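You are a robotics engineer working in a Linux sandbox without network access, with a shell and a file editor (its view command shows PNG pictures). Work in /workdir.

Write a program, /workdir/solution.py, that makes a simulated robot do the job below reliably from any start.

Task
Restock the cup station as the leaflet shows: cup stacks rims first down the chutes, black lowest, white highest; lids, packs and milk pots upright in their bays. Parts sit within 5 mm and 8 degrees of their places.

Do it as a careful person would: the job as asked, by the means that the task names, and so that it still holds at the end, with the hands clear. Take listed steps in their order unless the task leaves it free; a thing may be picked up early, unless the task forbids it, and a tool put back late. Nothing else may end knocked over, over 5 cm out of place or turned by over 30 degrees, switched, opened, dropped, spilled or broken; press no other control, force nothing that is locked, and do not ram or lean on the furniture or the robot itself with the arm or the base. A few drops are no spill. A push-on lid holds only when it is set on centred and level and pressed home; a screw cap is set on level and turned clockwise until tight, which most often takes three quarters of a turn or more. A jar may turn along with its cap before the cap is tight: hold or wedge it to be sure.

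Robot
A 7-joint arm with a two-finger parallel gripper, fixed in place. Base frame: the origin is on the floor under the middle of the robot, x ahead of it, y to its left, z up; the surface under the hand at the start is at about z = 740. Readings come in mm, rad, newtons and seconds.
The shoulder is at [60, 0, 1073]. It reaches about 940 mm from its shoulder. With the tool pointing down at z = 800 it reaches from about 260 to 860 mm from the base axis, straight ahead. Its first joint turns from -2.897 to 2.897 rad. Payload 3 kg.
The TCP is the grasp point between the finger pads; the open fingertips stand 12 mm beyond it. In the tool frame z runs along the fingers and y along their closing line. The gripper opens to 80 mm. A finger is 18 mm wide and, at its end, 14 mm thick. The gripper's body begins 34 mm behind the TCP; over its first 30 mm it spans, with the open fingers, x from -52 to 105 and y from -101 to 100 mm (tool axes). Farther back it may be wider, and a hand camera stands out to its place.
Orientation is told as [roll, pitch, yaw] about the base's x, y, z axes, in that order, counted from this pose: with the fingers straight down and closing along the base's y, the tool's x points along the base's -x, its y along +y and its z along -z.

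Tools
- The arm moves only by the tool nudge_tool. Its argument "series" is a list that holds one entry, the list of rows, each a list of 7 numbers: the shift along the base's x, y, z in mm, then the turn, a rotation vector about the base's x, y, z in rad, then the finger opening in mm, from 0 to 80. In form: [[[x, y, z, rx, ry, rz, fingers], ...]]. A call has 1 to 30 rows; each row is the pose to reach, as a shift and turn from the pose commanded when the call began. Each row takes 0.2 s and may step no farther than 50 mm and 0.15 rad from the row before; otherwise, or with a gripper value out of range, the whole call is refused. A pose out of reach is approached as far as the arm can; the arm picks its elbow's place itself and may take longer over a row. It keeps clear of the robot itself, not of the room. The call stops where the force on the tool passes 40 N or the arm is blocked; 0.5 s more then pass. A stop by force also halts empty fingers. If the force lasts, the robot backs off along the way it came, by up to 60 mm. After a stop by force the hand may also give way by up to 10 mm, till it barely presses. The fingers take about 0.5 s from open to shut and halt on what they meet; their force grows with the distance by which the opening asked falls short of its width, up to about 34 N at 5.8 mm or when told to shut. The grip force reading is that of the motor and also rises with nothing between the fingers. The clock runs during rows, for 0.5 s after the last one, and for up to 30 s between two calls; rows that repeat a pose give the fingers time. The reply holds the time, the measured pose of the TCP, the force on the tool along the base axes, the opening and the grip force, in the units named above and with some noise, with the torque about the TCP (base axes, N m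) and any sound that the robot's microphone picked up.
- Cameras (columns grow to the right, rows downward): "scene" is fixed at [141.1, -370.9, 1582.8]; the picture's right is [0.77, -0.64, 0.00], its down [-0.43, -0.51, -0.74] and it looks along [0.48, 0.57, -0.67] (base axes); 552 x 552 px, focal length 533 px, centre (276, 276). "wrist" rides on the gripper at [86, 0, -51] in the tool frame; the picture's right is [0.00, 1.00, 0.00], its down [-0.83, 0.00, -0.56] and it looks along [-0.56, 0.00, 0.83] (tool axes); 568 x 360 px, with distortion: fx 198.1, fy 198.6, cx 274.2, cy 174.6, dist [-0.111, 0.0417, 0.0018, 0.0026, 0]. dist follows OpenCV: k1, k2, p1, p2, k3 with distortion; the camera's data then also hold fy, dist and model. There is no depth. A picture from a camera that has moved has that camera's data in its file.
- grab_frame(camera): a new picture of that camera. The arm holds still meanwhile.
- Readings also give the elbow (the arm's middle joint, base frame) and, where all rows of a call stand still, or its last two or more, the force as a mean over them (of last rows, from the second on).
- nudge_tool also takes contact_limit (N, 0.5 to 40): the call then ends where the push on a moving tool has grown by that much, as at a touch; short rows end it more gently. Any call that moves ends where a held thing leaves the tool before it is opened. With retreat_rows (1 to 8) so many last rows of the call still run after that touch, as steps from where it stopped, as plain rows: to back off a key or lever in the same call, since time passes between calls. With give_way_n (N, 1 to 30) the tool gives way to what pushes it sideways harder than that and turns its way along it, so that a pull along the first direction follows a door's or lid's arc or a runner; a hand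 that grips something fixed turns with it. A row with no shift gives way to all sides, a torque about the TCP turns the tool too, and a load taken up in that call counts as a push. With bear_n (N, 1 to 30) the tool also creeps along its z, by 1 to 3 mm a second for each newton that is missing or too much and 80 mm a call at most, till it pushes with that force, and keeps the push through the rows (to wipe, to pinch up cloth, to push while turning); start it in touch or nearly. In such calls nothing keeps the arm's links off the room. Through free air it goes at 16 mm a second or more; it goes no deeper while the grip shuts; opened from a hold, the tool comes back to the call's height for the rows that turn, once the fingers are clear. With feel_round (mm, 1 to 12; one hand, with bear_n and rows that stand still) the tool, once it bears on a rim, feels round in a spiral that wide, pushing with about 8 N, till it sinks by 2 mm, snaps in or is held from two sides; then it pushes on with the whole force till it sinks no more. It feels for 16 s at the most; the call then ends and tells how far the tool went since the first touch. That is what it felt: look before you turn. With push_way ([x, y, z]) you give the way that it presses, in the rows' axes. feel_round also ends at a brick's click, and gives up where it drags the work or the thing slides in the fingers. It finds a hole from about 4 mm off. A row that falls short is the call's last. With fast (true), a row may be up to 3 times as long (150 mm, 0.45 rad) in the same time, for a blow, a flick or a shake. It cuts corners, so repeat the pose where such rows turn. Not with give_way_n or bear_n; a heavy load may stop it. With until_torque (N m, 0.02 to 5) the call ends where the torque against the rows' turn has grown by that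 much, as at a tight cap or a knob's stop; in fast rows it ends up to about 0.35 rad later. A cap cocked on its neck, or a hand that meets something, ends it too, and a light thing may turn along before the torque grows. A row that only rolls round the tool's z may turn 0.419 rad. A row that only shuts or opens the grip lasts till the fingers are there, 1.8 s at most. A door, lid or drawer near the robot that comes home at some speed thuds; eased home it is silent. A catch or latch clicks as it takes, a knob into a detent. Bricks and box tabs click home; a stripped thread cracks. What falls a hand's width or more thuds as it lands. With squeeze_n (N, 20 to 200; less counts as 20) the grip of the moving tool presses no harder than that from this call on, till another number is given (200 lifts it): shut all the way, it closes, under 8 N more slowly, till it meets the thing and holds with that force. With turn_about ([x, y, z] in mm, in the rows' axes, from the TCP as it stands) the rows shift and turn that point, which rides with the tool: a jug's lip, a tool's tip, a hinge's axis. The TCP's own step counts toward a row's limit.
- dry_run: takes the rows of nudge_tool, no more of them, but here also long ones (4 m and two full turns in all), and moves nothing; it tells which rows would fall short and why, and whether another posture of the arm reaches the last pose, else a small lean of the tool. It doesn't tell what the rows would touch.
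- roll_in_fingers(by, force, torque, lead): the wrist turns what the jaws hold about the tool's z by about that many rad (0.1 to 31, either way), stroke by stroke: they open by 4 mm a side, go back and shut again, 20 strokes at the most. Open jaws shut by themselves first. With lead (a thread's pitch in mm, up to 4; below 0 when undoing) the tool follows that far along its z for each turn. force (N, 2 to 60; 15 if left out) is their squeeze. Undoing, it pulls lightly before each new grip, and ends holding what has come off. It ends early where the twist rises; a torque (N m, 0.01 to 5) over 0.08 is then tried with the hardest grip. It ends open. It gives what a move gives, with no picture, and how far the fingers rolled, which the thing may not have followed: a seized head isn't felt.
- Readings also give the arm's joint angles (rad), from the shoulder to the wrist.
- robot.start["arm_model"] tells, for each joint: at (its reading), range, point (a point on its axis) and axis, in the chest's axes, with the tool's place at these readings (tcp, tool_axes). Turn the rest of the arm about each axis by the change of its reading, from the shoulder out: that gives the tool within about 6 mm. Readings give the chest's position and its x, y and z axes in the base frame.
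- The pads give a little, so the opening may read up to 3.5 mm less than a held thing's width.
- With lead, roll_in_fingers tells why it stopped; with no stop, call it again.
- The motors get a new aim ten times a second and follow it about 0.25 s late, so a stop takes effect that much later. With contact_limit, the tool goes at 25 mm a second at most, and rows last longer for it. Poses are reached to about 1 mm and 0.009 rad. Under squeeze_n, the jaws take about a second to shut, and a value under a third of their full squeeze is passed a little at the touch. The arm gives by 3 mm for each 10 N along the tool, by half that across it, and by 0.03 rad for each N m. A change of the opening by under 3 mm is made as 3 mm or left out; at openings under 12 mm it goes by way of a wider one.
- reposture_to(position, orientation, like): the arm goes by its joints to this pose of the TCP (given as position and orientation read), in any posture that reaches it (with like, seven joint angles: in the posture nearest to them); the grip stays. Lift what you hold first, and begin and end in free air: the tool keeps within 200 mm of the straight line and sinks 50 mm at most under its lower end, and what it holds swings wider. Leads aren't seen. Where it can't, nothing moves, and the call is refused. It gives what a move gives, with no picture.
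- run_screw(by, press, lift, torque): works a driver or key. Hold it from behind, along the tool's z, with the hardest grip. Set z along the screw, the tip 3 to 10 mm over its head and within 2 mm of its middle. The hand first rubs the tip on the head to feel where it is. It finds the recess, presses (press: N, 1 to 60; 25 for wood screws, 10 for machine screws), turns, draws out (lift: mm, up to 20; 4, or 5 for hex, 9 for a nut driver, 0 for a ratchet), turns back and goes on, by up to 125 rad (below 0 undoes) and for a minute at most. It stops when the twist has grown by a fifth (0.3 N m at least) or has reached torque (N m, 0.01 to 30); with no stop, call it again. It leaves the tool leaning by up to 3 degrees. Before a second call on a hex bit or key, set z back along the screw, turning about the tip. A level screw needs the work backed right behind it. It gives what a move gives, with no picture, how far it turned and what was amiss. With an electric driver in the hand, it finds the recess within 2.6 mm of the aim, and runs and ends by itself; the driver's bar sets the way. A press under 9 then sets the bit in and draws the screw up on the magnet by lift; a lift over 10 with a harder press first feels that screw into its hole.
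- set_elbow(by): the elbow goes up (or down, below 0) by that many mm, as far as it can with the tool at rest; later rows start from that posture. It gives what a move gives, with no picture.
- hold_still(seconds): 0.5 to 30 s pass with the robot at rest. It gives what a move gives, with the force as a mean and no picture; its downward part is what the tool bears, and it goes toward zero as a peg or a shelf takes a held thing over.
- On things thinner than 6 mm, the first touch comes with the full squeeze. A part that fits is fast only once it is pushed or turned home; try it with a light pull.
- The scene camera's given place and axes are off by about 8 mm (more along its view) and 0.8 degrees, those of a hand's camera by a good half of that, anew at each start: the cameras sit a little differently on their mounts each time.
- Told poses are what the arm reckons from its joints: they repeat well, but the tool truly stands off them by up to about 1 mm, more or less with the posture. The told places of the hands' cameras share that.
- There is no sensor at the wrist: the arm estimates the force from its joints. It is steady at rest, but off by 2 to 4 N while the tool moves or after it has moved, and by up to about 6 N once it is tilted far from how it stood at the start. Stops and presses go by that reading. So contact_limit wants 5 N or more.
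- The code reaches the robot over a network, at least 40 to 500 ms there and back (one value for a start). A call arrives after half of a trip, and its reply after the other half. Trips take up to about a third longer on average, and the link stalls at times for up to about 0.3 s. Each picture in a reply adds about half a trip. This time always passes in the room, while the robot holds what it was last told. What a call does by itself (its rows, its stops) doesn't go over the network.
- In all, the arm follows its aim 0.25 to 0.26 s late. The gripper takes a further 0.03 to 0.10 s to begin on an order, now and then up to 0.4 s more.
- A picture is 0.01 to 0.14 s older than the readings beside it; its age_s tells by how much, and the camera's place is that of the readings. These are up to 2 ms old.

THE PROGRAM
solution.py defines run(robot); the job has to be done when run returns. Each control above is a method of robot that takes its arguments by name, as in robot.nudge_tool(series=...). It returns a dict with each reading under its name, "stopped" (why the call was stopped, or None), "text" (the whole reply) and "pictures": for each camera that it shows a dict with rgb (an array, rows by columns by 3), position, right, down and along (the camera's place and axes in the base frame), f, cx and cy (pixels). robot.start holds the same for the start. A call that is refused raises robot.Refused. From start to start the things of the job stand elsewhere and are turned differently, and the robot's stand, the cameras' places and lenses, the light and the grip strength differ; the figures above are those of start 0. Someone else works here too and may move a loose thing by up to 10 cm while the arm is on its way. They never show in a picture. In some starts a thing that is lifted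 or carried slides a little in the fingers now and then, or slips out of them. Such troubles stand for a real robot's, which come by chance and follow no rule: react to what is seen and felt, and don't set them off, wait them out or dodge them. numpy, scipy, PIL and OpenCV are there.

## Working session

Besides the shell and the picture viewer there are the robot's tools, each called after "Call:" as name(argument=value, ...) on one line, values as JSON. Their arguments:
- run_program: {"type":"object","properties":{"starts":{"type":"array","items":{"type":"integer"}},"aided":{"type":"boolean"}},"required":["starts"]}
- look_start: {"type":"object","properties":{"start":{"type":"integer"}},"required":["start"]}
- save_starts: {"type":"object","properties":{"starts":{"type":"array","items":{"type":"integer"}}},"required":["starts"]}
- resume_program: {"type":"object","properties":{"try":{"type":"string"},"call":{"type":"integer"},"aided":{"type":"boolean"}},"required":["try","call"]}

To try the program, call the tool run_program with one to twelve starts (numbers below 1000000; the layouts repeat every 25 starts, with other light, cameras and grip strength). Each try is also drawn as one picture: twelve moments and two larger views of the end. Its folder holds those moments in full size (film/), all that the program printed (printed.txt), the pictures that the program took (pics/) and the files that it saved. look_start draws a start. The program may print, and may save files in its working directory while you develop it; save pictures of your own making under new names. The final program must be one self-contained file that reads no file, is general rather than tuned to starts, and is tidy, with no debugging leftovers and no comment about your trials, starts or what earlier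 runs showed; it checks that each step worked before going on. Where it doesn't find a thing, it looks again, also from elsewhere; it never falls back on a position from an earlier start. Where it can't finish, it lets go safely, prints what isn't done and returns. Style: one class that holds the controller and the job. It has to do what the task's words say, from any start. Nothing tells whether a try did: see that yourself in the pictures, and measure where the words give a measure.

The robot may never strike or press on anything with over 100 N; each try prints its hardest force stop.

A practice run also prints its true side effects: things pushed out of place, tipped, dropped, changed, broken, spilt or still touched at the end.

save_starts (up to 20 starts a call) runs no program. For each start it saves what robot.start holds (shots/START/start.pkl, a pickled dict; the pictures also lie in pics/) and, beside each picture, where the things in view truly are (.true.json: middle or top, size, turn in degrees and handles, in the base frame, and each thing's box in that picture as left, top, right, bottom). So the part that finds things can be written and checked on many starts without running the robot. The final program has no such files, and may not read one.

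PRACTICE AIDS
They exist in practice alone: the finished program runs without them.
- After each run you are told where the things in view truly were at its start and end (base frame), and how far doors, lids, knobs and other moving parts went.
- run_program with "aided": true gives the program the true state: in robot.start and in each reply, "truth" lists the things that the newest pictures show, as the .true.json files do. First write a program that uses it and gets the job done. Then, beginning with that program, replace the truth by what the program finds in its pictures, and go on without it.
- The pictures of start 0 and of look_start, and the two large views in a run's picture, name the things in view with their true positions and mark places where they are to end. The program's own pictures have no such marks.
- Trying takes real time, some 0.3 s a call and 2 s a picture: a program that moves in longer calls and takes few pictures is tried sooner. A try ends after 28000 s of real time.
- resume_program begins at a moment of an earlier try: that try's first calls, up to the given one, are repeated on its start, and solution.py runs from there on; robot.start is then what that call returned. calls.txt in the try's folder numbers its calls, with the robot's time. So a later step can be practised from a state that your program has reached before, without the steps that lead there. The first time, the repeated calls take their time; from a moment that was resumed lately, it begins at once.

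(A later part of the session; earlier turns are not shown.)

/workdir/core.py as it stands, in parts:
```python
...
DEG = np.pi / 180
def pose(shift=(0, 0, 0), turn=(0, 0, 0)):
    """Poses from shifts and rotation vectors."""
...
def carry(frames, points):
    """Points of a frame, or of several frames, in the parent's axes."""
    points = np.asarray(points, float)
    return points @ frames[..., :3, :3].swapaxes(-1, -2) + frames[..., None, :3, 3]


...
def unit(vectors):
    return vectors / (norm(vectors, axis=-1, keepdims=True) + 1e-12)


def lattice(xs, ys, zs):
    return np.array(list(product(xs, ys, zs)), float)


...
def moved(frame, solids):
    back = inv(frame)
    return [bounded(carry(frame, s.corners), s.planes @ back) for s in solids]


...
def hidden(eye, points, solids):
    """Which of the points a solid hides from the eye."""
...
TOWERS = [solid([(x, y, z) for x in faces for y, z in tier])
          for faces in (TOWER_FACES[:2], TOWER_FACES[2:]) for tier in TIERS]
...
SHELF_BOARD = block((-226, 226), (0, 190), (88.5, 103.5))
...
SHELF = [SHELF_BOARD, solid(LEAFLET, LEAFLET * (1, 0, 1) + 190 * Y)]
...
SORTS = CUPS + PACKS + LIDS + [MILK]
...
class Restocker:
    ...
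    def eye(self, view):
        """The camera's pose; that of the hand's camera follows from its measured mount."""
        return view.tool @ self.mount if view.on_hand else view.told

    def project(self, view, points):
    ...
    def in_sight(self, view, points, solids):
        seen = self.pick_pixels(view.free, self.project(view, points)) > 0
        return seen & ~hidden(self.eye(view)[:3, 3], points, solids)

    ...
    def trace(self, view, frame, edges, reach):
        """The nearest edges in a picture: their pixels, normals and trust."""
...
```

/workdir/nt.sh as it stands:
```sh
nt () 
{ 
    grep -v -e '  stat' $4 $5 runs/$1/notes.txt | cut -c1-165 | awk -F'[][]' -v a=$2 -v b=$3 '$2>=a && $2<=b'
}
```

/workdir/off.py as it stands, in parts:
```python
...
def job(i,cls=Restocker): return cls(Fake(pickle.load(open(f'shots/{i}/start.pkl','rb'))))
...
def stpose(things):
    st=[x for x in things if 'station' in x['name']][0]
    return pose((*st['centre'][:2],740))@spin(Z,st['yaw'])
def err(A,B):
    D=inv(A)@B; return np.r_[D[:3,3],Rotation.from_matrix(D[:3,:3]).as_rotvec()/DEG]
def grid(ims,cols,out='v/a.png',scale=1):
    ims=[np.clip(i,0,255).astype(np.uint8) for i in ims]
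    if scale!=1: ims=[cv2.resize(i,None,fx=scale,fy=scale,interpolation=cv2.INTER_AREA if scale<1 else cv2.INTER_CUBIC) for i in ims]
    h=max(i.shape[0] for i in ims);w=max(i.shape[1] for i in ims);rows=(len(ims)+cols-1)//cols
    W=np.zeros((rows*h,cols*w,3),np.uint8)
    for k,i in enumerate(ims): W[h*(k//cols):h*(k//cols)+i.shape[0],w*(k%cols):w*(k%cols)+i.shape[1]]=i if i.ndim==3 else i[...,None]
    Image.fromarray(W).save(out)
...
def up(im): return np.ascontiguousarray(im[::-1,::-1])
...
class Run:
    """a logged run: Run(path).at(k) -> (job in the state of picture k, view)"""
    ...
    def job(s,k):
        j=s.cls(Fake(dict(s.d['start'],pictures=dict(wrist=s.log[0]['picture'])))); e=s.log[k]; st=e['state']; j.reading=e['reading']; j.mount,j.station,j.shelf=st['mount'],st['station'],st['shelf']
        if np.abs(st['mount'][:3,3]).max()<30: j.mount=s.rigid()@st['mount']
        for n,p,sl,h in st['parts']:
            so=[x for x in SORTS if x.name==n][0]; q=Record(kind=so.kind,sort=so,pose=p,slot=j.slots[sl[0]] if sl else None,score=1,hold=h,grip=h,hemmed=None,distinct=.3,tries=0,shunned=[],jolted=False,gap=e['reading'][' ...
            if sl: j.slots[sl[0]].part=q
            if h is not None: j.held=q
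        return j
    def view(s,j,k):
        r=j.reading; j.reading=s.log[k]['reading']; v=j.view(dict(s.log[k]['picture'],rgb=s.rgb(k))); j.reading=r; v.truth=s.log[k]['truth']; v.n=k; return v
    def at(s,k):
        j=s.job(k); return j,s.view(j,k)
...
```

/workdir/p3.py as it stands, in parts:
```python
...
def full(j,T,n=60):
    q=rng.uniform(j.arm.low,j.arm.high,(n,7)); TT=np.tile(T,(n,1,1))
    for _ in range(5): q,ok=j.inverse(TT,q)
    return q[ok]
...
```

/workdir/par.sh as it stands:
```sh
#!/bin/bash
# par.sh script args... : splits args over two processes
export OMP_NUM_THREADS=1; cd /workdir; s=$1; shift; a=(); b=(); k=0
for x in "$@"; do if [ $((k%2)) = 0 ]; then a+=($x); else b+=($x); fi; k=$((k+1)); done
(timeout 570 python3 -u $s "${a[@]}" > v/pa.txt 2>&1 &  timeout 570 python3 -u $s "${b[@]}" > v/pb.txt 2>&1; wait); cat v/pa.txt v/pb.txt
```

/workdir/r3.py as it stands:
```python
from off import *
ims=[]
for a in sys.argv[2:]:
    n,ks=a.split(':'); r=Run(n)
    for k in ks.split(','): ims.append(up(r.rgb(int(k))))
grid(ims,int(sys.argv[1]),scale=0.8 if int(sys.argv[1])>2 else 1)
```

```bash
cd /workdir; . nt.sh; nt 016_start32 38 58 -e 'xxx'; echo; nt 016_start34 86 92 -e xxx; nt 016_start34 100 122 -e xxx
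```

```text
[38]   width 40.9
[40]   load 0.72 [ 0.1 -0.3  0.1  0.  -0.7 -0. ] 40.7
[40] PUT [3] room 12.0 q [-1.  -0.6  0.   2.7 -0.4  1.1  0.4]
[41]   load 0.59 [ 0.2 -0.3 -0.  -0.  -0.7  0. ] 40.7
[42]   load 0.7 [ 0.2 -0.5  0.   0.  -0.8 -0. ] 40.7
[42]   STOP stopped in row 10: the force on the tool changed by as much as was ask [-0.3, -0.7, -2.2] [ 171. -150.  182.]
[42] SETBACK the black cup stack met something on its way down
[42] PUT [3] room 12.0 q [-1.  -0.6  0.   2.7 -0.4  1.1  0.4]
[43]   load 0.75 [-0.9 -0.3  1.  -0.  -2.9 -0. ] 40.7
[43] SETBACK the black cup stack has slid in the fingers
[43] PUT [3] room 12.0 q [-1.  -0.6  0.   2.7 -0.3  1.2  0.4]
[44]   load 0.73 [-1.  -0.5  1.1 -0.  -3.8  0. ] 40.7
[45]   load 0.65 [-1.  -0.4  1.1 -0.  -4.   0. ] 40.7
[45]   STOP stopped in row 6: the force on the tool changed by as much as was aske [0.8, -0.8, 0.0] [ 171. -164.  195.]
[45] SETBACK the black cup stack met something on its way down
[45] PUT [3] room 12.0 q [-1.1 -0.6  0.   2.7 -0.3  1.2  0.4]
[46]   load 0.61 [ 1.3 -0.6 -1.2 -0.   1.6  0. ] 40.7
[46] SETBACK the black cup stack has slid in the fingers
[46] PUT [3] room 12.0 q [-1.2 -0.7  0.   2.8 -0.1  1.   0.4]
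[47]   load 0.55 [ 1.3 -0.6 -1.2 -0.   1.6  0. ] 40.7
[48]   load 0.6 [ 1.4 -0.5 -1.2 -0.   1.5  0. ] 40.7
[48]   STOP stopped in row 10: the force on the tool changed by as much as was ask [2.0, 0.7, -0.8] [ 174. -150.  182.]
[48] SETBACK the black cup stack met something on its way down
[48] PUT [3] room 12.0 q [-1.  -0.6  0.   2.8 -0.4  1.1  0.4]
[49]   load 0.64 [ 1.3 -0.2 -1.2 -0.   2.7  0. ] 40.7
[50]   load 0.62 [ 1.3 -0.4 -1.2 -0.   2.6  0. ] 40.7
[50]   STOP stopped in row 10: the force on the tool changed by as much as was ask [0.1, -1.7, -1.2] [ 170. -150.  181.]
[50] SETBACK the black cup stack met something on its way down
[50] PUT [3] room 12.0 q [-0.7 -0.5  0.   2.8 -0.9  1.3  0.2]
[51]   load 0.65 [ 1.3 -0.3 -1.3 -0.   5.3  0. ] 40.7
[52]   load 0.62 [ 1.3 -0.1 -1.3 -0.   5.2  0. ] 40.7
[53] TAKE brown cup stack [-427.  100.    0.] room 10.34 level 122.0 skew/lean/roll [ 0. 45.  0.] q [-0.7  1.1  0.   0.7 -0.4  0.6 -2.6]
[55]   width 40.9
[57]   load 0.75 [ 0.2 -0.1  0.3 -0.  -1.   0. ] 40.9
[57] PUT [4] room 12.0 q [-1.2 -0.5  0.   2.7 -0.2  1.   0.3]
[58]   load 0.68 [ 0.1 -0.1  0.5 -0.   0.7  0. ] 40.9

[87]   load 0.57 [ 1.5  0.8 -0.2  0.  -0.5  0. ] 35.2
[87] PUT [6] room 12.0 q [ 0.5  0.  -0.   2.4  0.2  0.7 -1.3]
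[88]   load 0.71 [ 1.5  1.1 -0.2  0.  -0.2  0. ] 35.2
[89]   load 0.79 [ 1.5  1.1 -0.2  0.  -0.3  0. ] 35.2
[89]   STOP stopped in row 5: the force on the tool changed by as much as was aske [-0.5, -0.1, 2.0] [-88.  39. 161.]
[89] SETBACK the stirrer pack met something on its way down
[89] PUT [6] room 12.0 q [ 0.5  0.  -0.   2.4  0.2  0.7 -1.3]
[90]   load 0.71 [ 1.5  1.1 -0.2  0.  -0.2  0. ] 35.2
[91]   load 0.8 [ 1.5  1.1 -0.2  0.  -0.3  0. ] 35.2
[92] TAKE stirrer pack [ 410. -197.    0.] room 12.0 level 74.0 skew/lean/roll [  0. -10.   0.] q [-0.9 -0.4 -0.   2.8  0.1  0.9 -2.6]
[101]   width 35.2
[103]   load 0.44 [-10.2   0.6  14.6   0.   -2.7  -0. ] 35.2
[103] PUT [8] room 12.0 q [ 0.4 -0.  -0.   2.4 -0.6  1.1 -0.8]
[104]   load 0.51 [-10.2   0.4  14.6   0.   -2.5  -0. ] 35.2
[105]   load 0.56 [-10.3   0.5  14.6   0.   -2.8  -0. ] 35.2
[105]   STOP stopped in row 4: the force on the tool changed by as much as was aske [0.6, 1.8, 1.1] [ 82.  38. 178.]
[105] SETBACK the coffee pack met something on its way down
[105] PUT [8] room 12.0 q [ 0.4 -0.  -0.   2.4 -0.6  1.1 -0.8]
[106]   load 0.47 [-10.2   0.4  14.6   0.   -2.4  -0. ] 35.2
[107]   load 0.59 [-10.3   0.5  14.6   0.   -2.8  -0. ] 35.2
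[107]   STOP stopped in row 4: the force on the tool changed by as much as was aske [0.1, 0.7, 1.9] [ 82.  38. 178.]
[107] SETBACK the coffee pack met something on its way down
[107] PUT [8] room 12.0 q [ 0.4 -0.  -0.   2.4 -0.6  1.1 -0.8]
[108]   load 0.55 [-10.1   0.5  14.7   0.   -2.2  -0. ] 35.2
[109]   load 0.61 [-10.2   0.5  14.6   0.   -2.4  -0. ] 35.2
[109]   STOP stopped in row 5: the force on the tool changed by as much as was aske [-0.4, 1.4, 1.8] [ 83.  38. 178.]
[109] SETBACK the coffee pack met something on its way down
[109] PUT [8] room 12.0 q [ 0.4 -0.  -0.   2.4 -0.6  1.1 -0.8]
[110]   load 0.48 [-10.    0.6  14.7   0.   -1.8  -0. ] 35.2
[111]   load 0.58 [-10.1   0.6  14.7   0.   -2.   -0. ] 35.2
[111]   STOP stopped in row 5: the force on the tool changed by as much as was aske [-1.0, 2.3, 2.2] [ 80.  38. 177.]
[111] SETBACK the coffee pack met something on its way down
[111] PUT [8] room 12.0 q [ 0.4 -0.  -0.   2.4 -0.6  1.1 -0.8]
[112]   load 0.36 [-10.    0.6  14.8   0.   -1.6  -0. ] 35.2
[113]   load 0.43 [-10.    0.6  14.8   0.   -1.7  -0. ] 35.2
[113]   STOP stopped in row 4: the force on the tool changed by as much as was aske [-0.1, 0.5, 3.2] [ 82.  40. 179.]
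[113] SETBACK the coffee pack met something on its way down
[113] PUT [8] room 12.0 q [ 0.3 -0.  -0.   2.4 -0.6  1.1 -0.8]
[114]   load 0.38 [-10.    0.6  14.8   0.   -1.6  -0. ] 35.2
[115]   load 0.41 [-10.    0.7  14.8   0.   -1.7  -0. ] 35.2
[115]   STOP stopped in row 6: the force on the tool changed by as much as was aske [-0.1, 2.5, 2.2] [ 82.  36. 177.]
[115] SETBACK the coffee pack met something on its way down
[115] SET DOWN
[116]   load 0.53 [-9.6  0.9 15.8 -0.   1.1 -0. ] 35.2
[117]   load 0.46 [-9.6  1.  15.9 -0.   1.4 -0. ] 35.2
[117]   at [-340.   85.    1.]
[120] FOUND 19 [('coffee pack', [-340.0, 84.0, 0.0], 1.05, 1.0)]
[120] TAKE coffee pack [-340.   84.    0.] room 12.0 level 74.0 skew/lean/roll [ 0. 32.  0.] q [ 0.9  0.6 -0.   1.5 -0.6  1.1 -1.2]
[122]   width 35.2
```

```bash
cd /workdir; python3 r3.py 2 016_start31:110,111,112,114 016_start29:120,121; grep -n -i "start31\|sugar" runs/016_start31/printed.txt | head -3 | cut -c1-200; sed -n 1,3p runs/016_start31/calls.txt | cut -c1-300; grep -n "stopped" runs/016_start31/calls.txt | sed -n 1,6p | cut -c1-300
```

```text
1:[112] the fingers met something on the way to the sugar pack; [117] the fingers met something on the way to the sugar pack; [122] the fingers met something on the way to the sugar pack; [127] the fi
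1 4.8 s reposture_to
2 5.3 s grab_frame
3 8.0 s reposture_to
```

View /workdir/v/a.png

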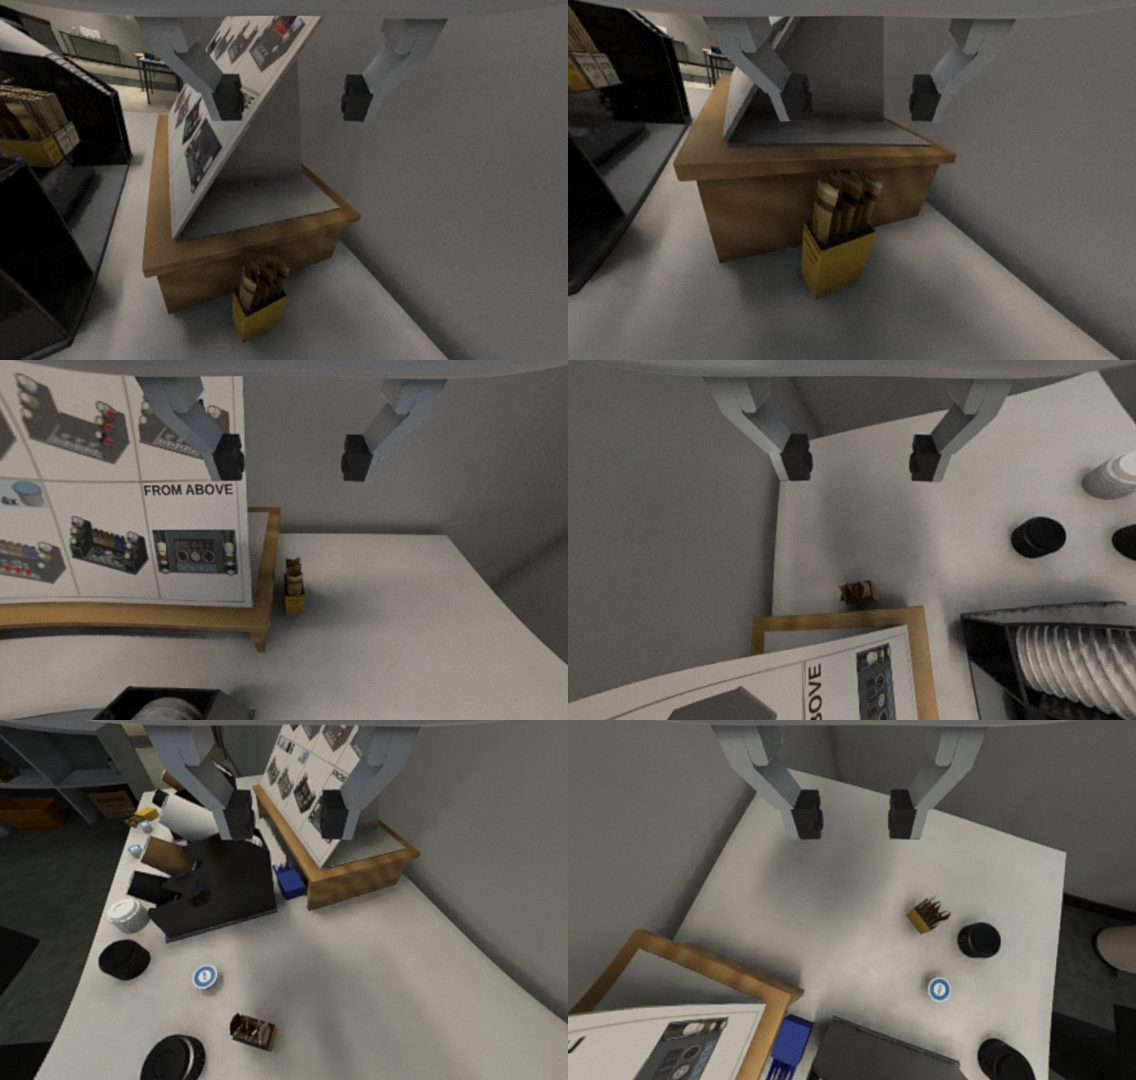

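```bash
cd /workdir; cat > w1.py <<'E'
from off import *
r=Run(sys.argv[1]); ims=[]
for k in map(int,sys.argv[2:]):
    j,v=r.at(k)
    # shelf frame
    A=np.c_[SHELF_BOARD.corners,np.ones(8)]; F=np.eye(4); F[:3]=np.linalg.lstsq(A,j.shelf[0].corners,rcond=None)[0].T
    print('shelf',err(j.station,F))
    im=cv2.resize(np.clip(v.rgb*1.5,0,255).astype(np.uint8),None,fx=2,fy=2,interpolation=cv2.INTER_CUBIC)
    def line(a,b,c):
        p=carry(F,np.linspace(a,b,80)); e=j.eye(v); ok=((p-e[:3,3])@e[:3,2])>30
        for x,y in ((j.project(v,p[ok])+.5)*2-.5).round().astype(int): cv2.circle(im,(int(x),int(y)),1,c,-1)
    for y,c in ((200,(255,0,0)),(250,(0,255,0)),(300,(0,0,255))): line((-700,y,0),(700,y,0),c)
    for s in SHELF[:2]:
        C=s.corners
        for a in C:
            for b in C:
                d=np.abs(a-b)>1
                if d.sum()==1 or (not d[0] and d.sum()==2 and s is SHELF[1]): line(a,b,(255,255,0))
    ims.append(up(im))
grid(ims,1 if len(ims)<3 else 2,scale=1 if len(ims)<3 else 0.7)
E
python3 w1.py 016_start31 110 111 112 114
```

```text
shelf [ -2.  178.   -0.    0.   -0.   -0.5]
shelf [ -2.  178.   -0.    0.   -0.   -0.5]
shelf [ -2.  178.   -0.    0.   -0.   -0.5]
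shelf [ -2.  178.   -0.    0.   -0.   -0.5]
```

View /workdir/v/a.png

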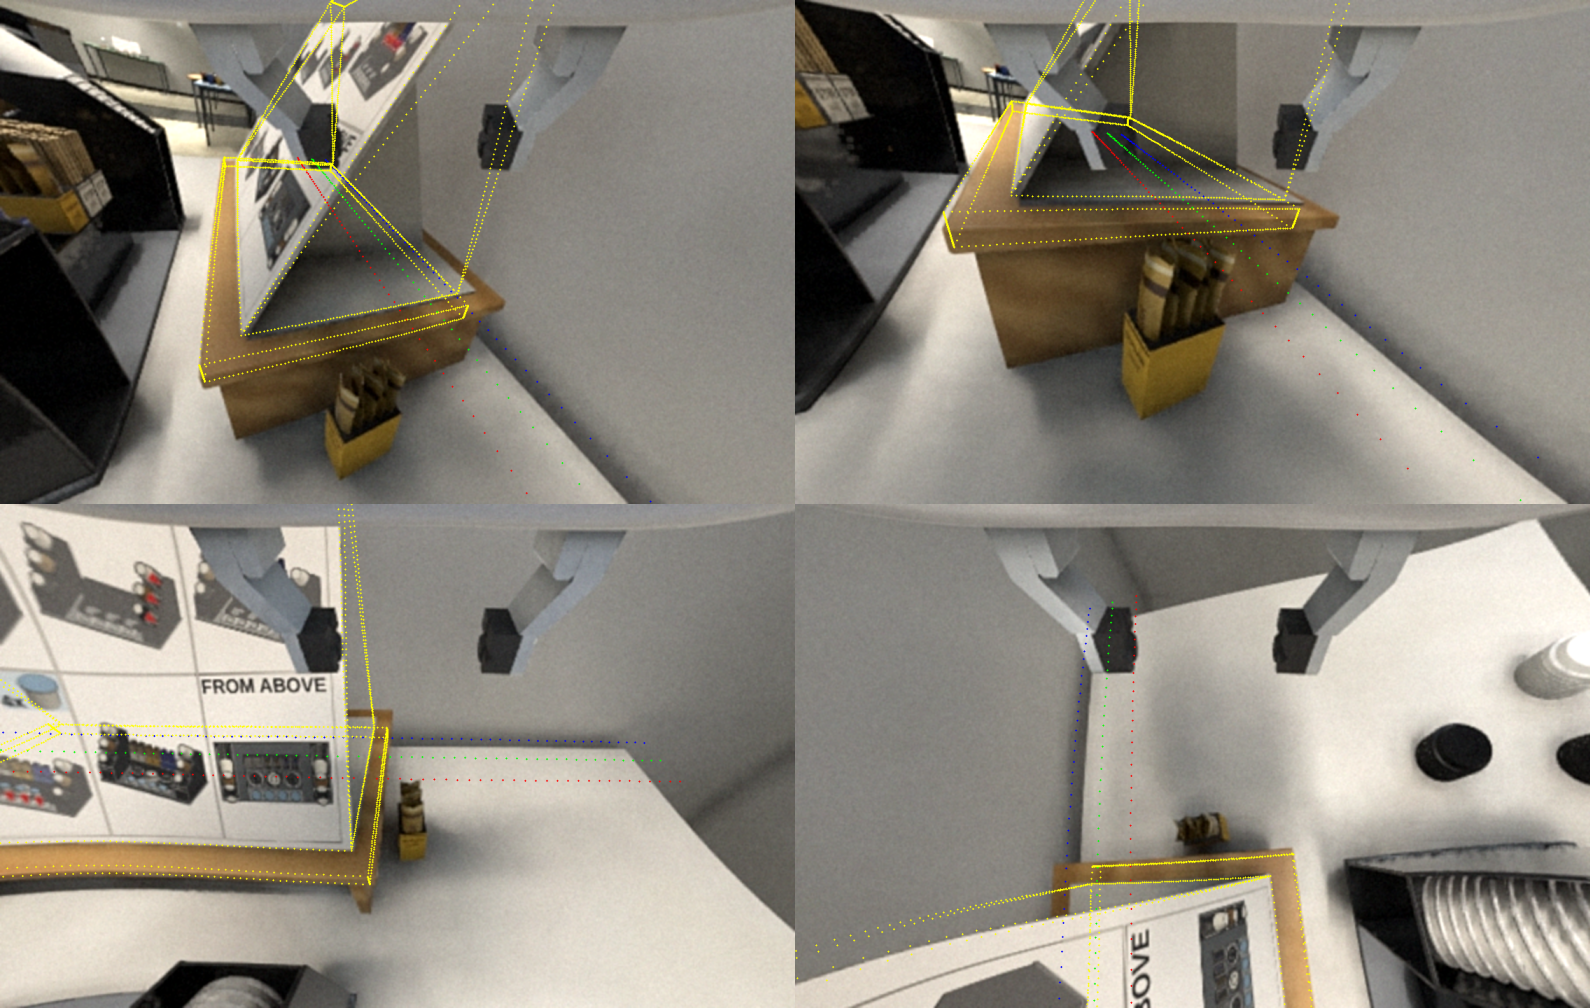

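```bash
cd /workdir; cat > w2.py <<'E'
from off import *
for name in sys.argv[1:]:
    r=Run(name); j=r.job(30 if len(r.log)>30 else len(r.log)-1)
    if not j.shelf or len(j.shelf)<3: print(name,'noshelf'); continue
    A=np.c_[lattice((-226,226),(0,190),(88.5,103.5)),np.ones(8)]; F=np.eye(4); F[:3]=np.linalg.lstsq(A,j.shelf[0].corners,rcond=None)[0].T
    ks=[k for k,e in enumerate(r.log) if 'look_at' in e['tag'] and not any(h is not None for *_,h in e['state']['parts'])][:40]
    vs=[r.view(j,k) for k in ks]
    towers=moved(j.station,TOWERS)
    def geom(p):
        # x, y, yaw, half width, depth, top, bottom, leaflet x, leaflet half, y0,z0,y1,z1
        Fr=F@pose((p[0],p[1],0),Z*p[2]*DEG)
        B=lattice((-230-p[3],230+p[3]),(0,225+p[4]),(88.5+p[6],103.5+p[5]))
        h=210+p[8]; L=np.array([(p[7]-h,21+p[9],104+p[10]),(p[7]+h,21+p[9],104+p[10]),(p[7]+h,168+p[11],362+p[12]),(p[7]-h,168+p[11],362+p[12])])
        return Fr,B,L
    p=np.zeros(13); slack=np.array([5,5,1,5,8,2,2,3,3,3,1,5,5.])
    for reach in (5,4,3,2,1.5):
        Fr,B,L=geom(p); M=[]
        for v in vs:
            eye=carry(inv(Fr),[j.eye(v)[:3,3]])[0]
            ahead=unit(B.mean(0)-eye); right=unit(np.cross(ahead,(.1,.2,1))); rays=B-eye
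            flat=rays@np.array([right,np.cross(right,ahead)]).T/np.maximum(rays@ahead,1)[:,None]; hv=ConvexHull(flat).vertices
            for P,idx,c in ((B,hv,0),(L,np.arange(4),1)):
                for a,b in zip(idx,np.roll(idx,-1)):
                    t=np.linspace(.05,.95,max(2,int(norm(P[a]-P[b])/10)))[:,None]; pts=P[a]*(1-t)+P[b]*t
                    ok=j.in_sight(v,carry(Fr,pts),towers)&((carry(Fr,pts)-j.eye(v)[:3,3])@j.eye(v)[:3,2]>60)&(norm(pts-eye,axis=1)<600)
                    if P is B: ok&=~hidden(eye,pts,SHELF[1:2])
                    if ok.sum():
                        E=np.c_[pts[ok],np.tile(unit(P[b]-P[a]),(ok.sum(),1)),np.full(ok.sum(),c)]
                        M.append((v,P is B,a,b,t[ok],*j.trace(v,Fr,E,reach)))
        def miss(q):
            Fr,B,L=geom(q); out=[]
            for v,isB,a,b,t,px,n,tr in M:
                P=B if isB else L; out.append(((j.project(v,carry(Fr,P[a]*(1-t)+P[b]*t))-px)*n).sum(1)*np.sqrt(tr))
            return np.concatenate(out+[q/slack])
        p=least_squares(miss,p,loss='cauchy',f_scale=0.3*reach,x_scale=slack,max_nfev=8).x
    print(name,len(vs),'frame',err(j.station,F)[[0,1,5]],'d',p[:3].round(1),'board',(p[3:7]+(230,225,103.5,88.5)).round(1),'leaf',(p[7:]+(0,210,21,104,168,362)).round(1),flush=True)
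E
./par.sh w2.py 016_start31 016_start29 016_start32 016_start34 015_start5 015_start11 014_start2 014_start3
```

```text
016_start31 40 frame [ -2.  178.   -0.5] d [ 3.7 -2.1  0.5] board [227.9 238.3  99.   88.3] leaf [ -2.  210.4  22.1 104.5 168.9 361.9]
016_start32 33 frame [  2. 177.   0.] d [-1.5 -1.3 -0.3] board [224.1 221.  103.7  89.2] leaf [ -0.7 210.5  22.2 105.5 171.9 361.4]
015_start5 40 frame [  2.   148.07   3.  ] d [-2.2 -1.  -0.2] board [226.  232.5 102.7  88.3] leaf [  2.6 210.2  22.  104.7 169.5 361.3]
014_start2 40 frame [-24.98 162.13   2.5 ] d [-1.  -1.2  0. ] board [225.6 226.5 102.8  87.1] leaf [  1.5 210.2  20.8 104.4 167.6 362.2]
016_start29 40 frame [  9.  163.   -0.5] d [ 0.7 -1.7  0.3] board [227.8 238.5 100.4  89.4] leaf [  1.2 210.3  22.3 105.6 169.8 361.3]
016_start34 40 frame [  0. 176.   0.] d [-1.4 -0.8 -0. ] board [228.6 237.2 100.   88.4] leaf [  1.1 210.6  21.7 105.  170.8 361.3]
015_start11 40 frame [  5.93 181.79  -1.5 ] d [ 0.1 -1.   0.3] board [224.9 235.3 103.7  88.6] leaf [  0.7 210.5  22.1 104.9 169.7 361.4]
014_start3 40 frame [ -2.   163.03  -1.5 ] d [-0.3 -0.7 -0.2] board [227.1 233.3 102.1  88.1] leaf [  0.5 210.4  21.9 104.6 169.3 361.4]
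```

```bash
cd /workdir; for d in runs/0{09,1}*; do f=$d/notes.txt; [ -f $f ] || f=$d/printed.txt; n=$(grep -c "left the tool" $f); echo "$d $n $(grep "left the tool" $f | sed 's/the commanded pose.*\] \[/ [/; s/  STOP//; s/the held thing left the tool;//; s/stopped in//' | cut -c1-60 | tr '\n' '|' | cut -c1-260)"; done
```

```text
runs/009_start1 0 
runs/009_start10 0 
runs/009_start11 0 
runs/009_start12 0 
runs/009_start13 0 
runs/009_start14 0 
runs/009_start15 0 
runs/009_start16 0 
runs/009_start17 0 
runs/009_start18 0 
runs/009_start19 0 
runs/009_start2 0 
runs/009_start20 0 
runs/009_start21 0 
runs/009_start22 0 
runs/009_start23 0 
runs/009_start24 0 
runs/009_start3 0 
runs/009_start4 0 
runs/009_start5 0 
runs/009_start6 0 
runs/009_start7 0 
runs/009_start8 0 
runs/009_start9 0 
runs/010_start13 0 
runs/010_start14 0 
runs/010_start15 0 
runs/010_start16 0 
runs/010_start17 0 
runs/010_start18 0 
runs/010_start19 0 
runs/010_start20 0 
runs/010_start21 0 
runs/010_start22 0 
runs/010_start23 0 
runs/010_start24 0 
runs/011_start1 1 [119]   row 8:  the commanded pose is  [-0.2, 1.2, 0.9]|
runs/011_start2 0 
runs/012_start13 1 [85]   row 6:  the commanded pose is  [-0.8, -0.7, 0.9]|
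runs/012_start15 4 [24]   row 8:  the commanded pose is  [0.9, 1.5, -1.0]|[37]   row 4:  the commanded pose is  [0.8, 1.7, -2.3]|[50]   row 4:  the commanded pose is  [0.8, 1.0, -0.2]|[127]   row 3:  the commanded pose is  [0.2, 1.0, -1.8]|
runs/012_start2 0 
runs/012_start22 0 
runs/012_start23 0 
runs/012_start3 0 
runs/013_start6 2 [67]   row 4:   [393. 111. 131.]|[225]   row 4:   [316. -33.  93.]|
runs/013_start7 2 [25]   row 7:   [-284.  -69.  287.]|[180]    [240.  99. 292.]|
runs/013_start8 0 
runs/013_start9 3 [31]   row 8:   [-292.  -45.  293.]|[58]   row 3:   [ 176. -125.  157.]|[169]    [406.  65. 245.]|
runs/014_start2 0 
runs/014_start3 0 
runs/015_start11 0 
runs/015_start5 4 [30]   row 14:   [395. -85. 128.]|[78]   row 4:   [-269. -133.  164.]|[139]    [ 474. -176.  144.]|[202]   row 16:   [ 364. -145.  147.]|
runs/016_start29 4 [25]   row 4:   [-276.  -70.  168.]|[72]   row 9:   [-339. -169.  202.]|[96]   row 4:   [320.  68. 130.]|[119]    [187. 114. 344.]|
runs/016_start31 0 
runs/016_start32 0 
runs/016_start34 0 
```

```bash
cd /workdir; python3 r3.py 2 016_start32:42,43,45,50 016_start34:104,105
```

```text
(no output)
```

View /workdir/v/a.png

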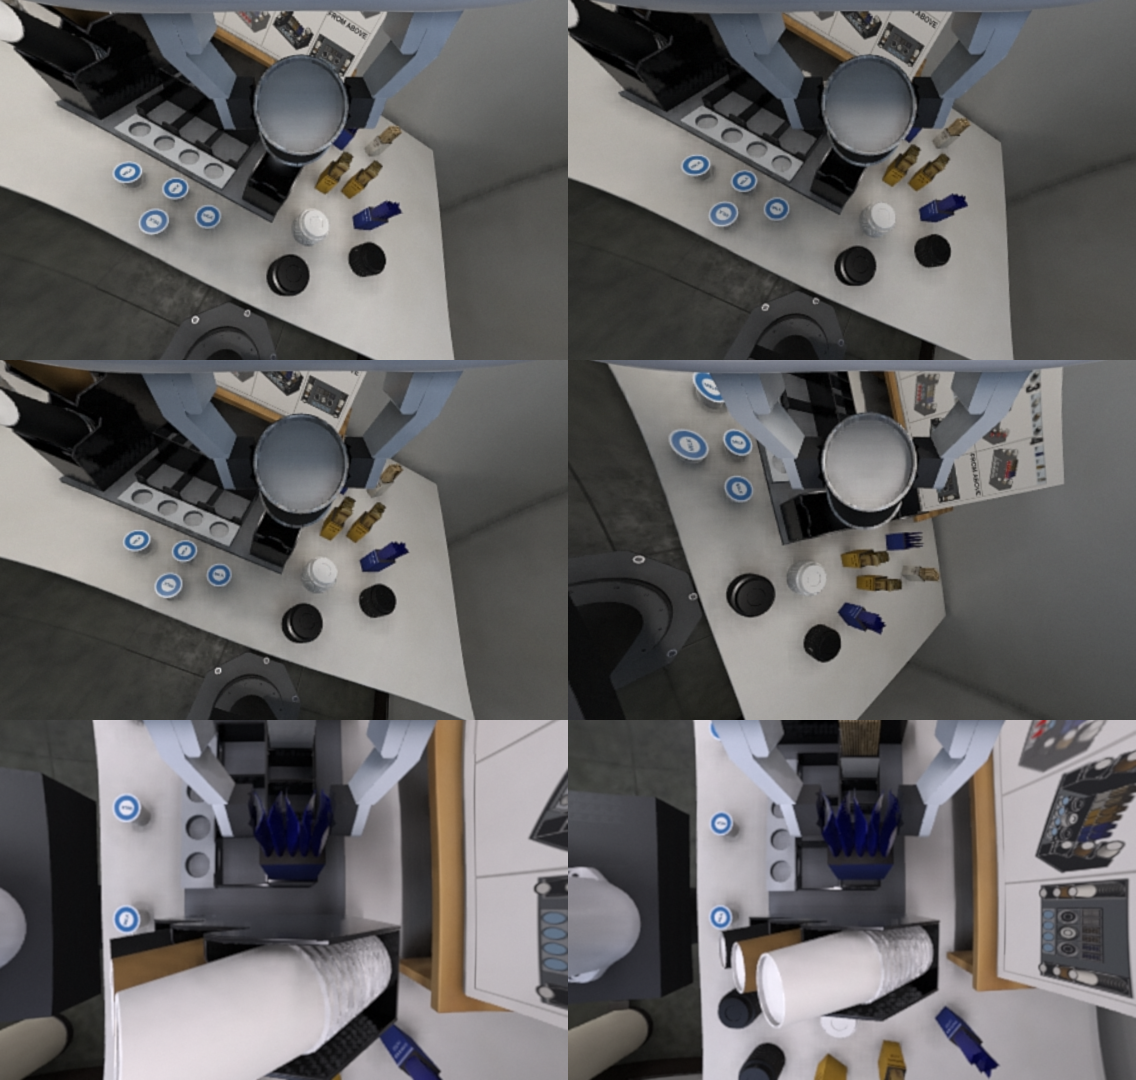

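```bash
cd /workdir; awk -F'[][]' '$2>=36 && $2<=60' runs/016_start32/notes.txt | grep -e stat -e PUT | cut -c1-100; grep -e SLIDE -e slid -e RESCUE runs/016_start32/notes.txt | cut -c1-140; cat > w3.py <<'E'
from off import *
r=Run(sys.argv[1])
def full(t):
    if 'axes' in t: R=np.array(t['axes']).T; T=pose(t['centre']); T[:3,:3]=R; return T
for k in map(int,sys.argv[2:]):
    e=r.log[k]; st=e['state']; T=e['truth']; T=T['things'] if isinstance(T,dict) else T
    S=stpose(T); held=[p for p in st['parts'] if p[3] is not None]
    out=f"{k} station true-believed {err(st['station'],S)[[0,1,5]]}"
    if held:
        n,P,_,h=held[0]; kind=[x for x in SORTS if x.name==n][0].kind; c=carry(P,[Z*kind.height/2])[0]
        t=min(T,key=lambda t:norm(np.array(t['centre'])-c)); out+=f" | held true-believed (station axes) {(np.array(t['centre'])-c)@S[:3,:3]} true at {carry(inv(S),[t['centre']])[0]}"
        if k==int(sys.argv[2]): print(t)
    print(out)
E
python3 w3.py 016_start32 40 41 43 44 47 49 51; python3 w3.py 016_start34 87 88 90 103 104 106 108 110 112 114
```

```text
[40] PUT [3] room 12.0 q [-1.  -0.6  0.   2.7 -0.4  1.1  0.4]
[41]   stat 0.93 [ 1.1 -0.6  0.9 -0. ]
[42]   stat 0.99 [ 1.1 -0.7  1.  -0.1]
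[42] PUT [3] room 12.0 q [-1.  -0.6  0.   2.7 -0.4  1.1  0.4]
[43] PUT [3] room 12.0 q [-1.  -0.6  0.   2.7 -0.3  1.2  0.4]
[44]   stat 0.92 [ 0.6 -1.4  1.4  0. ]
[45]   stat 0.93 [ 0.9 -0.8  0.9 -0.1]
[45] PUT [3] room 12.0 q [-1.1 -0.6  0.   2.7 -0.3  1.2  0.4]
[46] PUT [3] room 12.0 q [-1.2 -0.7  0.   2.8 -0.1  1.   0.4]
[47]   stat 0.9 [-0.  -0.2  1.5 -0.1]
[48]   stat 0.97 [ 0.4 -0.3  1.2 -0.1]
[48] PUT [3] room 12.0 q [-1.  -0.6  0.   2.8 -0.4  1.1  0.4]
[49]   stat 0.91 [ 0.5 -0.7  1.8 -0. ]
[50]   stat 0.97 [ 1.1 -0.5  0.7 -0.1]
[50] PUT [3] room 12.0 q [-0.7 -0.5  0.   2.8 -0.9  1.3  0.2]
[51]   stat 0.65 [ 1.5 -0.3  0.1 -0.1]
[52]   stat 0.82 [ 1.8 -0.4  0.3  0. ]
[57] PUT [4] room 12.0 q [-1.2 -0.5  0.   2.7 -0.2  1.   0.3]
[58]   stat 0.89 [ 0.5 -0.6  1.   0.1]
[59]   stat 0.91 [ 0.7 -0.1  1.1  0. ]
[43] SETBACK the black cup stack has slid in the fingers
[46] SETBACK the black cup stack has slid in the fingers
[67] SLIDE [-100.    0.    0.    0.    0.    0.]
[68]   slid [-8.7, -1.5, -1.9]
[71] RESCUE stirrer pack [271. 144.   0.] room 12.0 level 74.0 skew/lean/roll [180.   0.   0.] q [-1.4  0.4  0.   1.9  0.   0.9  0.3]
[80] SLIDE [-0.  0.  0.  0.  0.  0.]
[81]   slid [13.5, -1.3, -2.7]
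{'name': 'black espresso cup stack', 'centre': [177.0, -336.0, 983.0], 'size': [56.0, 56.0, 136.0], 'yaw': 75.0, 'tilt': 45, 'foot_top_z': [912.0, 1055.0]}
40 station true-believed [ 0.46 -1.24 -0.04] | held true-believed (station axes) [-0.71 -2.89  0.32] true at [ 173. -138.  243.]
41 station true-believed [ 0.46 -1.24 -0.04] | held true-believed (station axes) [-0.54 -2.75  0.04] true at [ 174. -140.  163.]
43 station true-believed [ 0.46 -1.24 -0.04] | held true-believed (station axes) [ 1.12 -5.79 -0.5 ] true at [ 175. -142.  242.]
44 station true-believed [ 0.46 -1.24 -0.04] | held true-believed (station axes) [ 1.28 -6.19 -0.79] true at [ 175. -143.  162.]
47 station true-believed [ 0.46 -1.24 -0.04] | held true-believed (station axes) [-1.01 -1.55 -0.91] true at [ 174. -137.  163.]
49 station true-believed [ 0.46 -1.24 -0.04] | held true-believed (station axes) [ 0.2  -2.16 -0.14] true at [ 173. -139.  162.]
51 station true-believed [ 0.46 -1.24 -0.04] | held true-believed (station axes) [-1.19 -1.73 -0.19] true at [ 174. -137.  162.]
{'name': 'stirrer pack', 'centre': [512.0, 240.0, 927.0], 'size': [29.0, 44.0, 99.0], 'yaw': 90.0, 'tilt': 0, 'foot_top_z': [878.0, 977.0]}
87 station true-believed [-0.05  0.05  0.43] | held true-believed (station axes) [-0.01  1.21 -1.08] true at [-85.  38. 187.]
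88 station true-believed [-0.05  0.05  0.43] | held true-believed (station axes) [ 0.07  0.51 -0.88] true at [-88.  39. 139.]
90 station true-believed [-0.05  0.05  0.43] | held true-believed (station axes) [-0.56  1.65 -0.28] true at [-88.  40. 139.]
103 station true-believed [-0.05  0.05  0.43] | held true-believed (station axes) [ 0.13  0.51 -2.9 ] true at [ 87.  37. 185.]
104 station true-believed [-0.05  0.05  0.43] | held true-believed (station axes) [-0.28  1.14 -2.18] true at [ 87.  38. 137.]
106 station true-believed [-0.05  0.05  0.43] | held true-believed (station axes) [-0.34  0.42 -2.28] true at [ 87.  37. 136.]
108 station true-believed [-0.05  0.05  0.43] | held true-believed (station axes) [ 0.11  1.25 -2.66] true at [ 89.  38. 136.]
110 station true-believed [-0.05  0.05  0.43] | held true-believed (station axes) [-0.08  0.96 -2.32] true at [ 86.  38. 137.]
112 station true-believed [-0.05  0.05  0.43] | held true-believed (station axes) [ 0.44  0.08 -2.13] true at [ 88.  38. 137.]
114 station true-believed [-0.05  0.05  0.43] | held true-believed (station axes) [ 0.67  0.8  -1.6 ] true at [ 88.  36. 138.]
```

```bash
cd /workdir; cat > w4.py <<'E'
from off import *
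import re
for n in sys.argv[1:]:
    r=Run(n)
    for l in open(r.path+'/notes.txt'):
        if 'SLIDE' in l:
            k=int(l[1:l.index(']')]); home=r.log[k]['state']['home']; f=lambda T: T['things'] if isinstance(T,dict) else T
            print(n,l.strip()[:50],'tool-based',err(home,r.log[k+1]['state']['station'])[[0,1,5]],'seen',err(home,r.log[k+4]['state']['station'])[[0,1,5]],'true',err(stpose(f(r.log[2]['truth'])),stpose(f(r.log[k+3]['truth'])))[[0,1,5]])
E
python3 w4.py 016_start29 016_start32 016_start34
```

```text
016_start29 [63] SLIDE [-60.   0.   0.   0.   0.  -0.] tool-based [-53.12   0.16   0.22] seen [-53.17  -0.35   0.25] true [-54.  -1.   0.]
016_start29 [75] SLIDE [ 0.  0.  0.  0.  0. -0.] tool-based [-6.44 -1.47 -0.59] seen [-6.19 -2.28 -0.69] true [-7. -2. -1.]
016_start32 [67] SLIDE [-100.    0.    0.    0.    0.    0.] tool-based [-95.75   0.03  -0.05] seen [-96.53  -1.19  -0.03] true [-96.  -1.   0.]
016_start32 [80] SLIDE [-0.  0.  0.  0.  0.  0.] tool-based [-7.21 -1.11 -0.23] seen [-7.69 -2.55 -0.49] true [-8. -2.  0.]
016_start34 [66] SLIDE [-100.   -0.    0.    0.    0.    0.] tool-based [-95.61   0.57   0.11] seen [-95.42   0.13   0.72] true [-96.   0.   1.]
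016_start34 [79] SLIDE [0. 0. 0. 0. 0. 0.] tool-based [-4.67  0.09  0.17] seen [-4.78 -0.84 -0.44] true [-5.  0.  0.]
```

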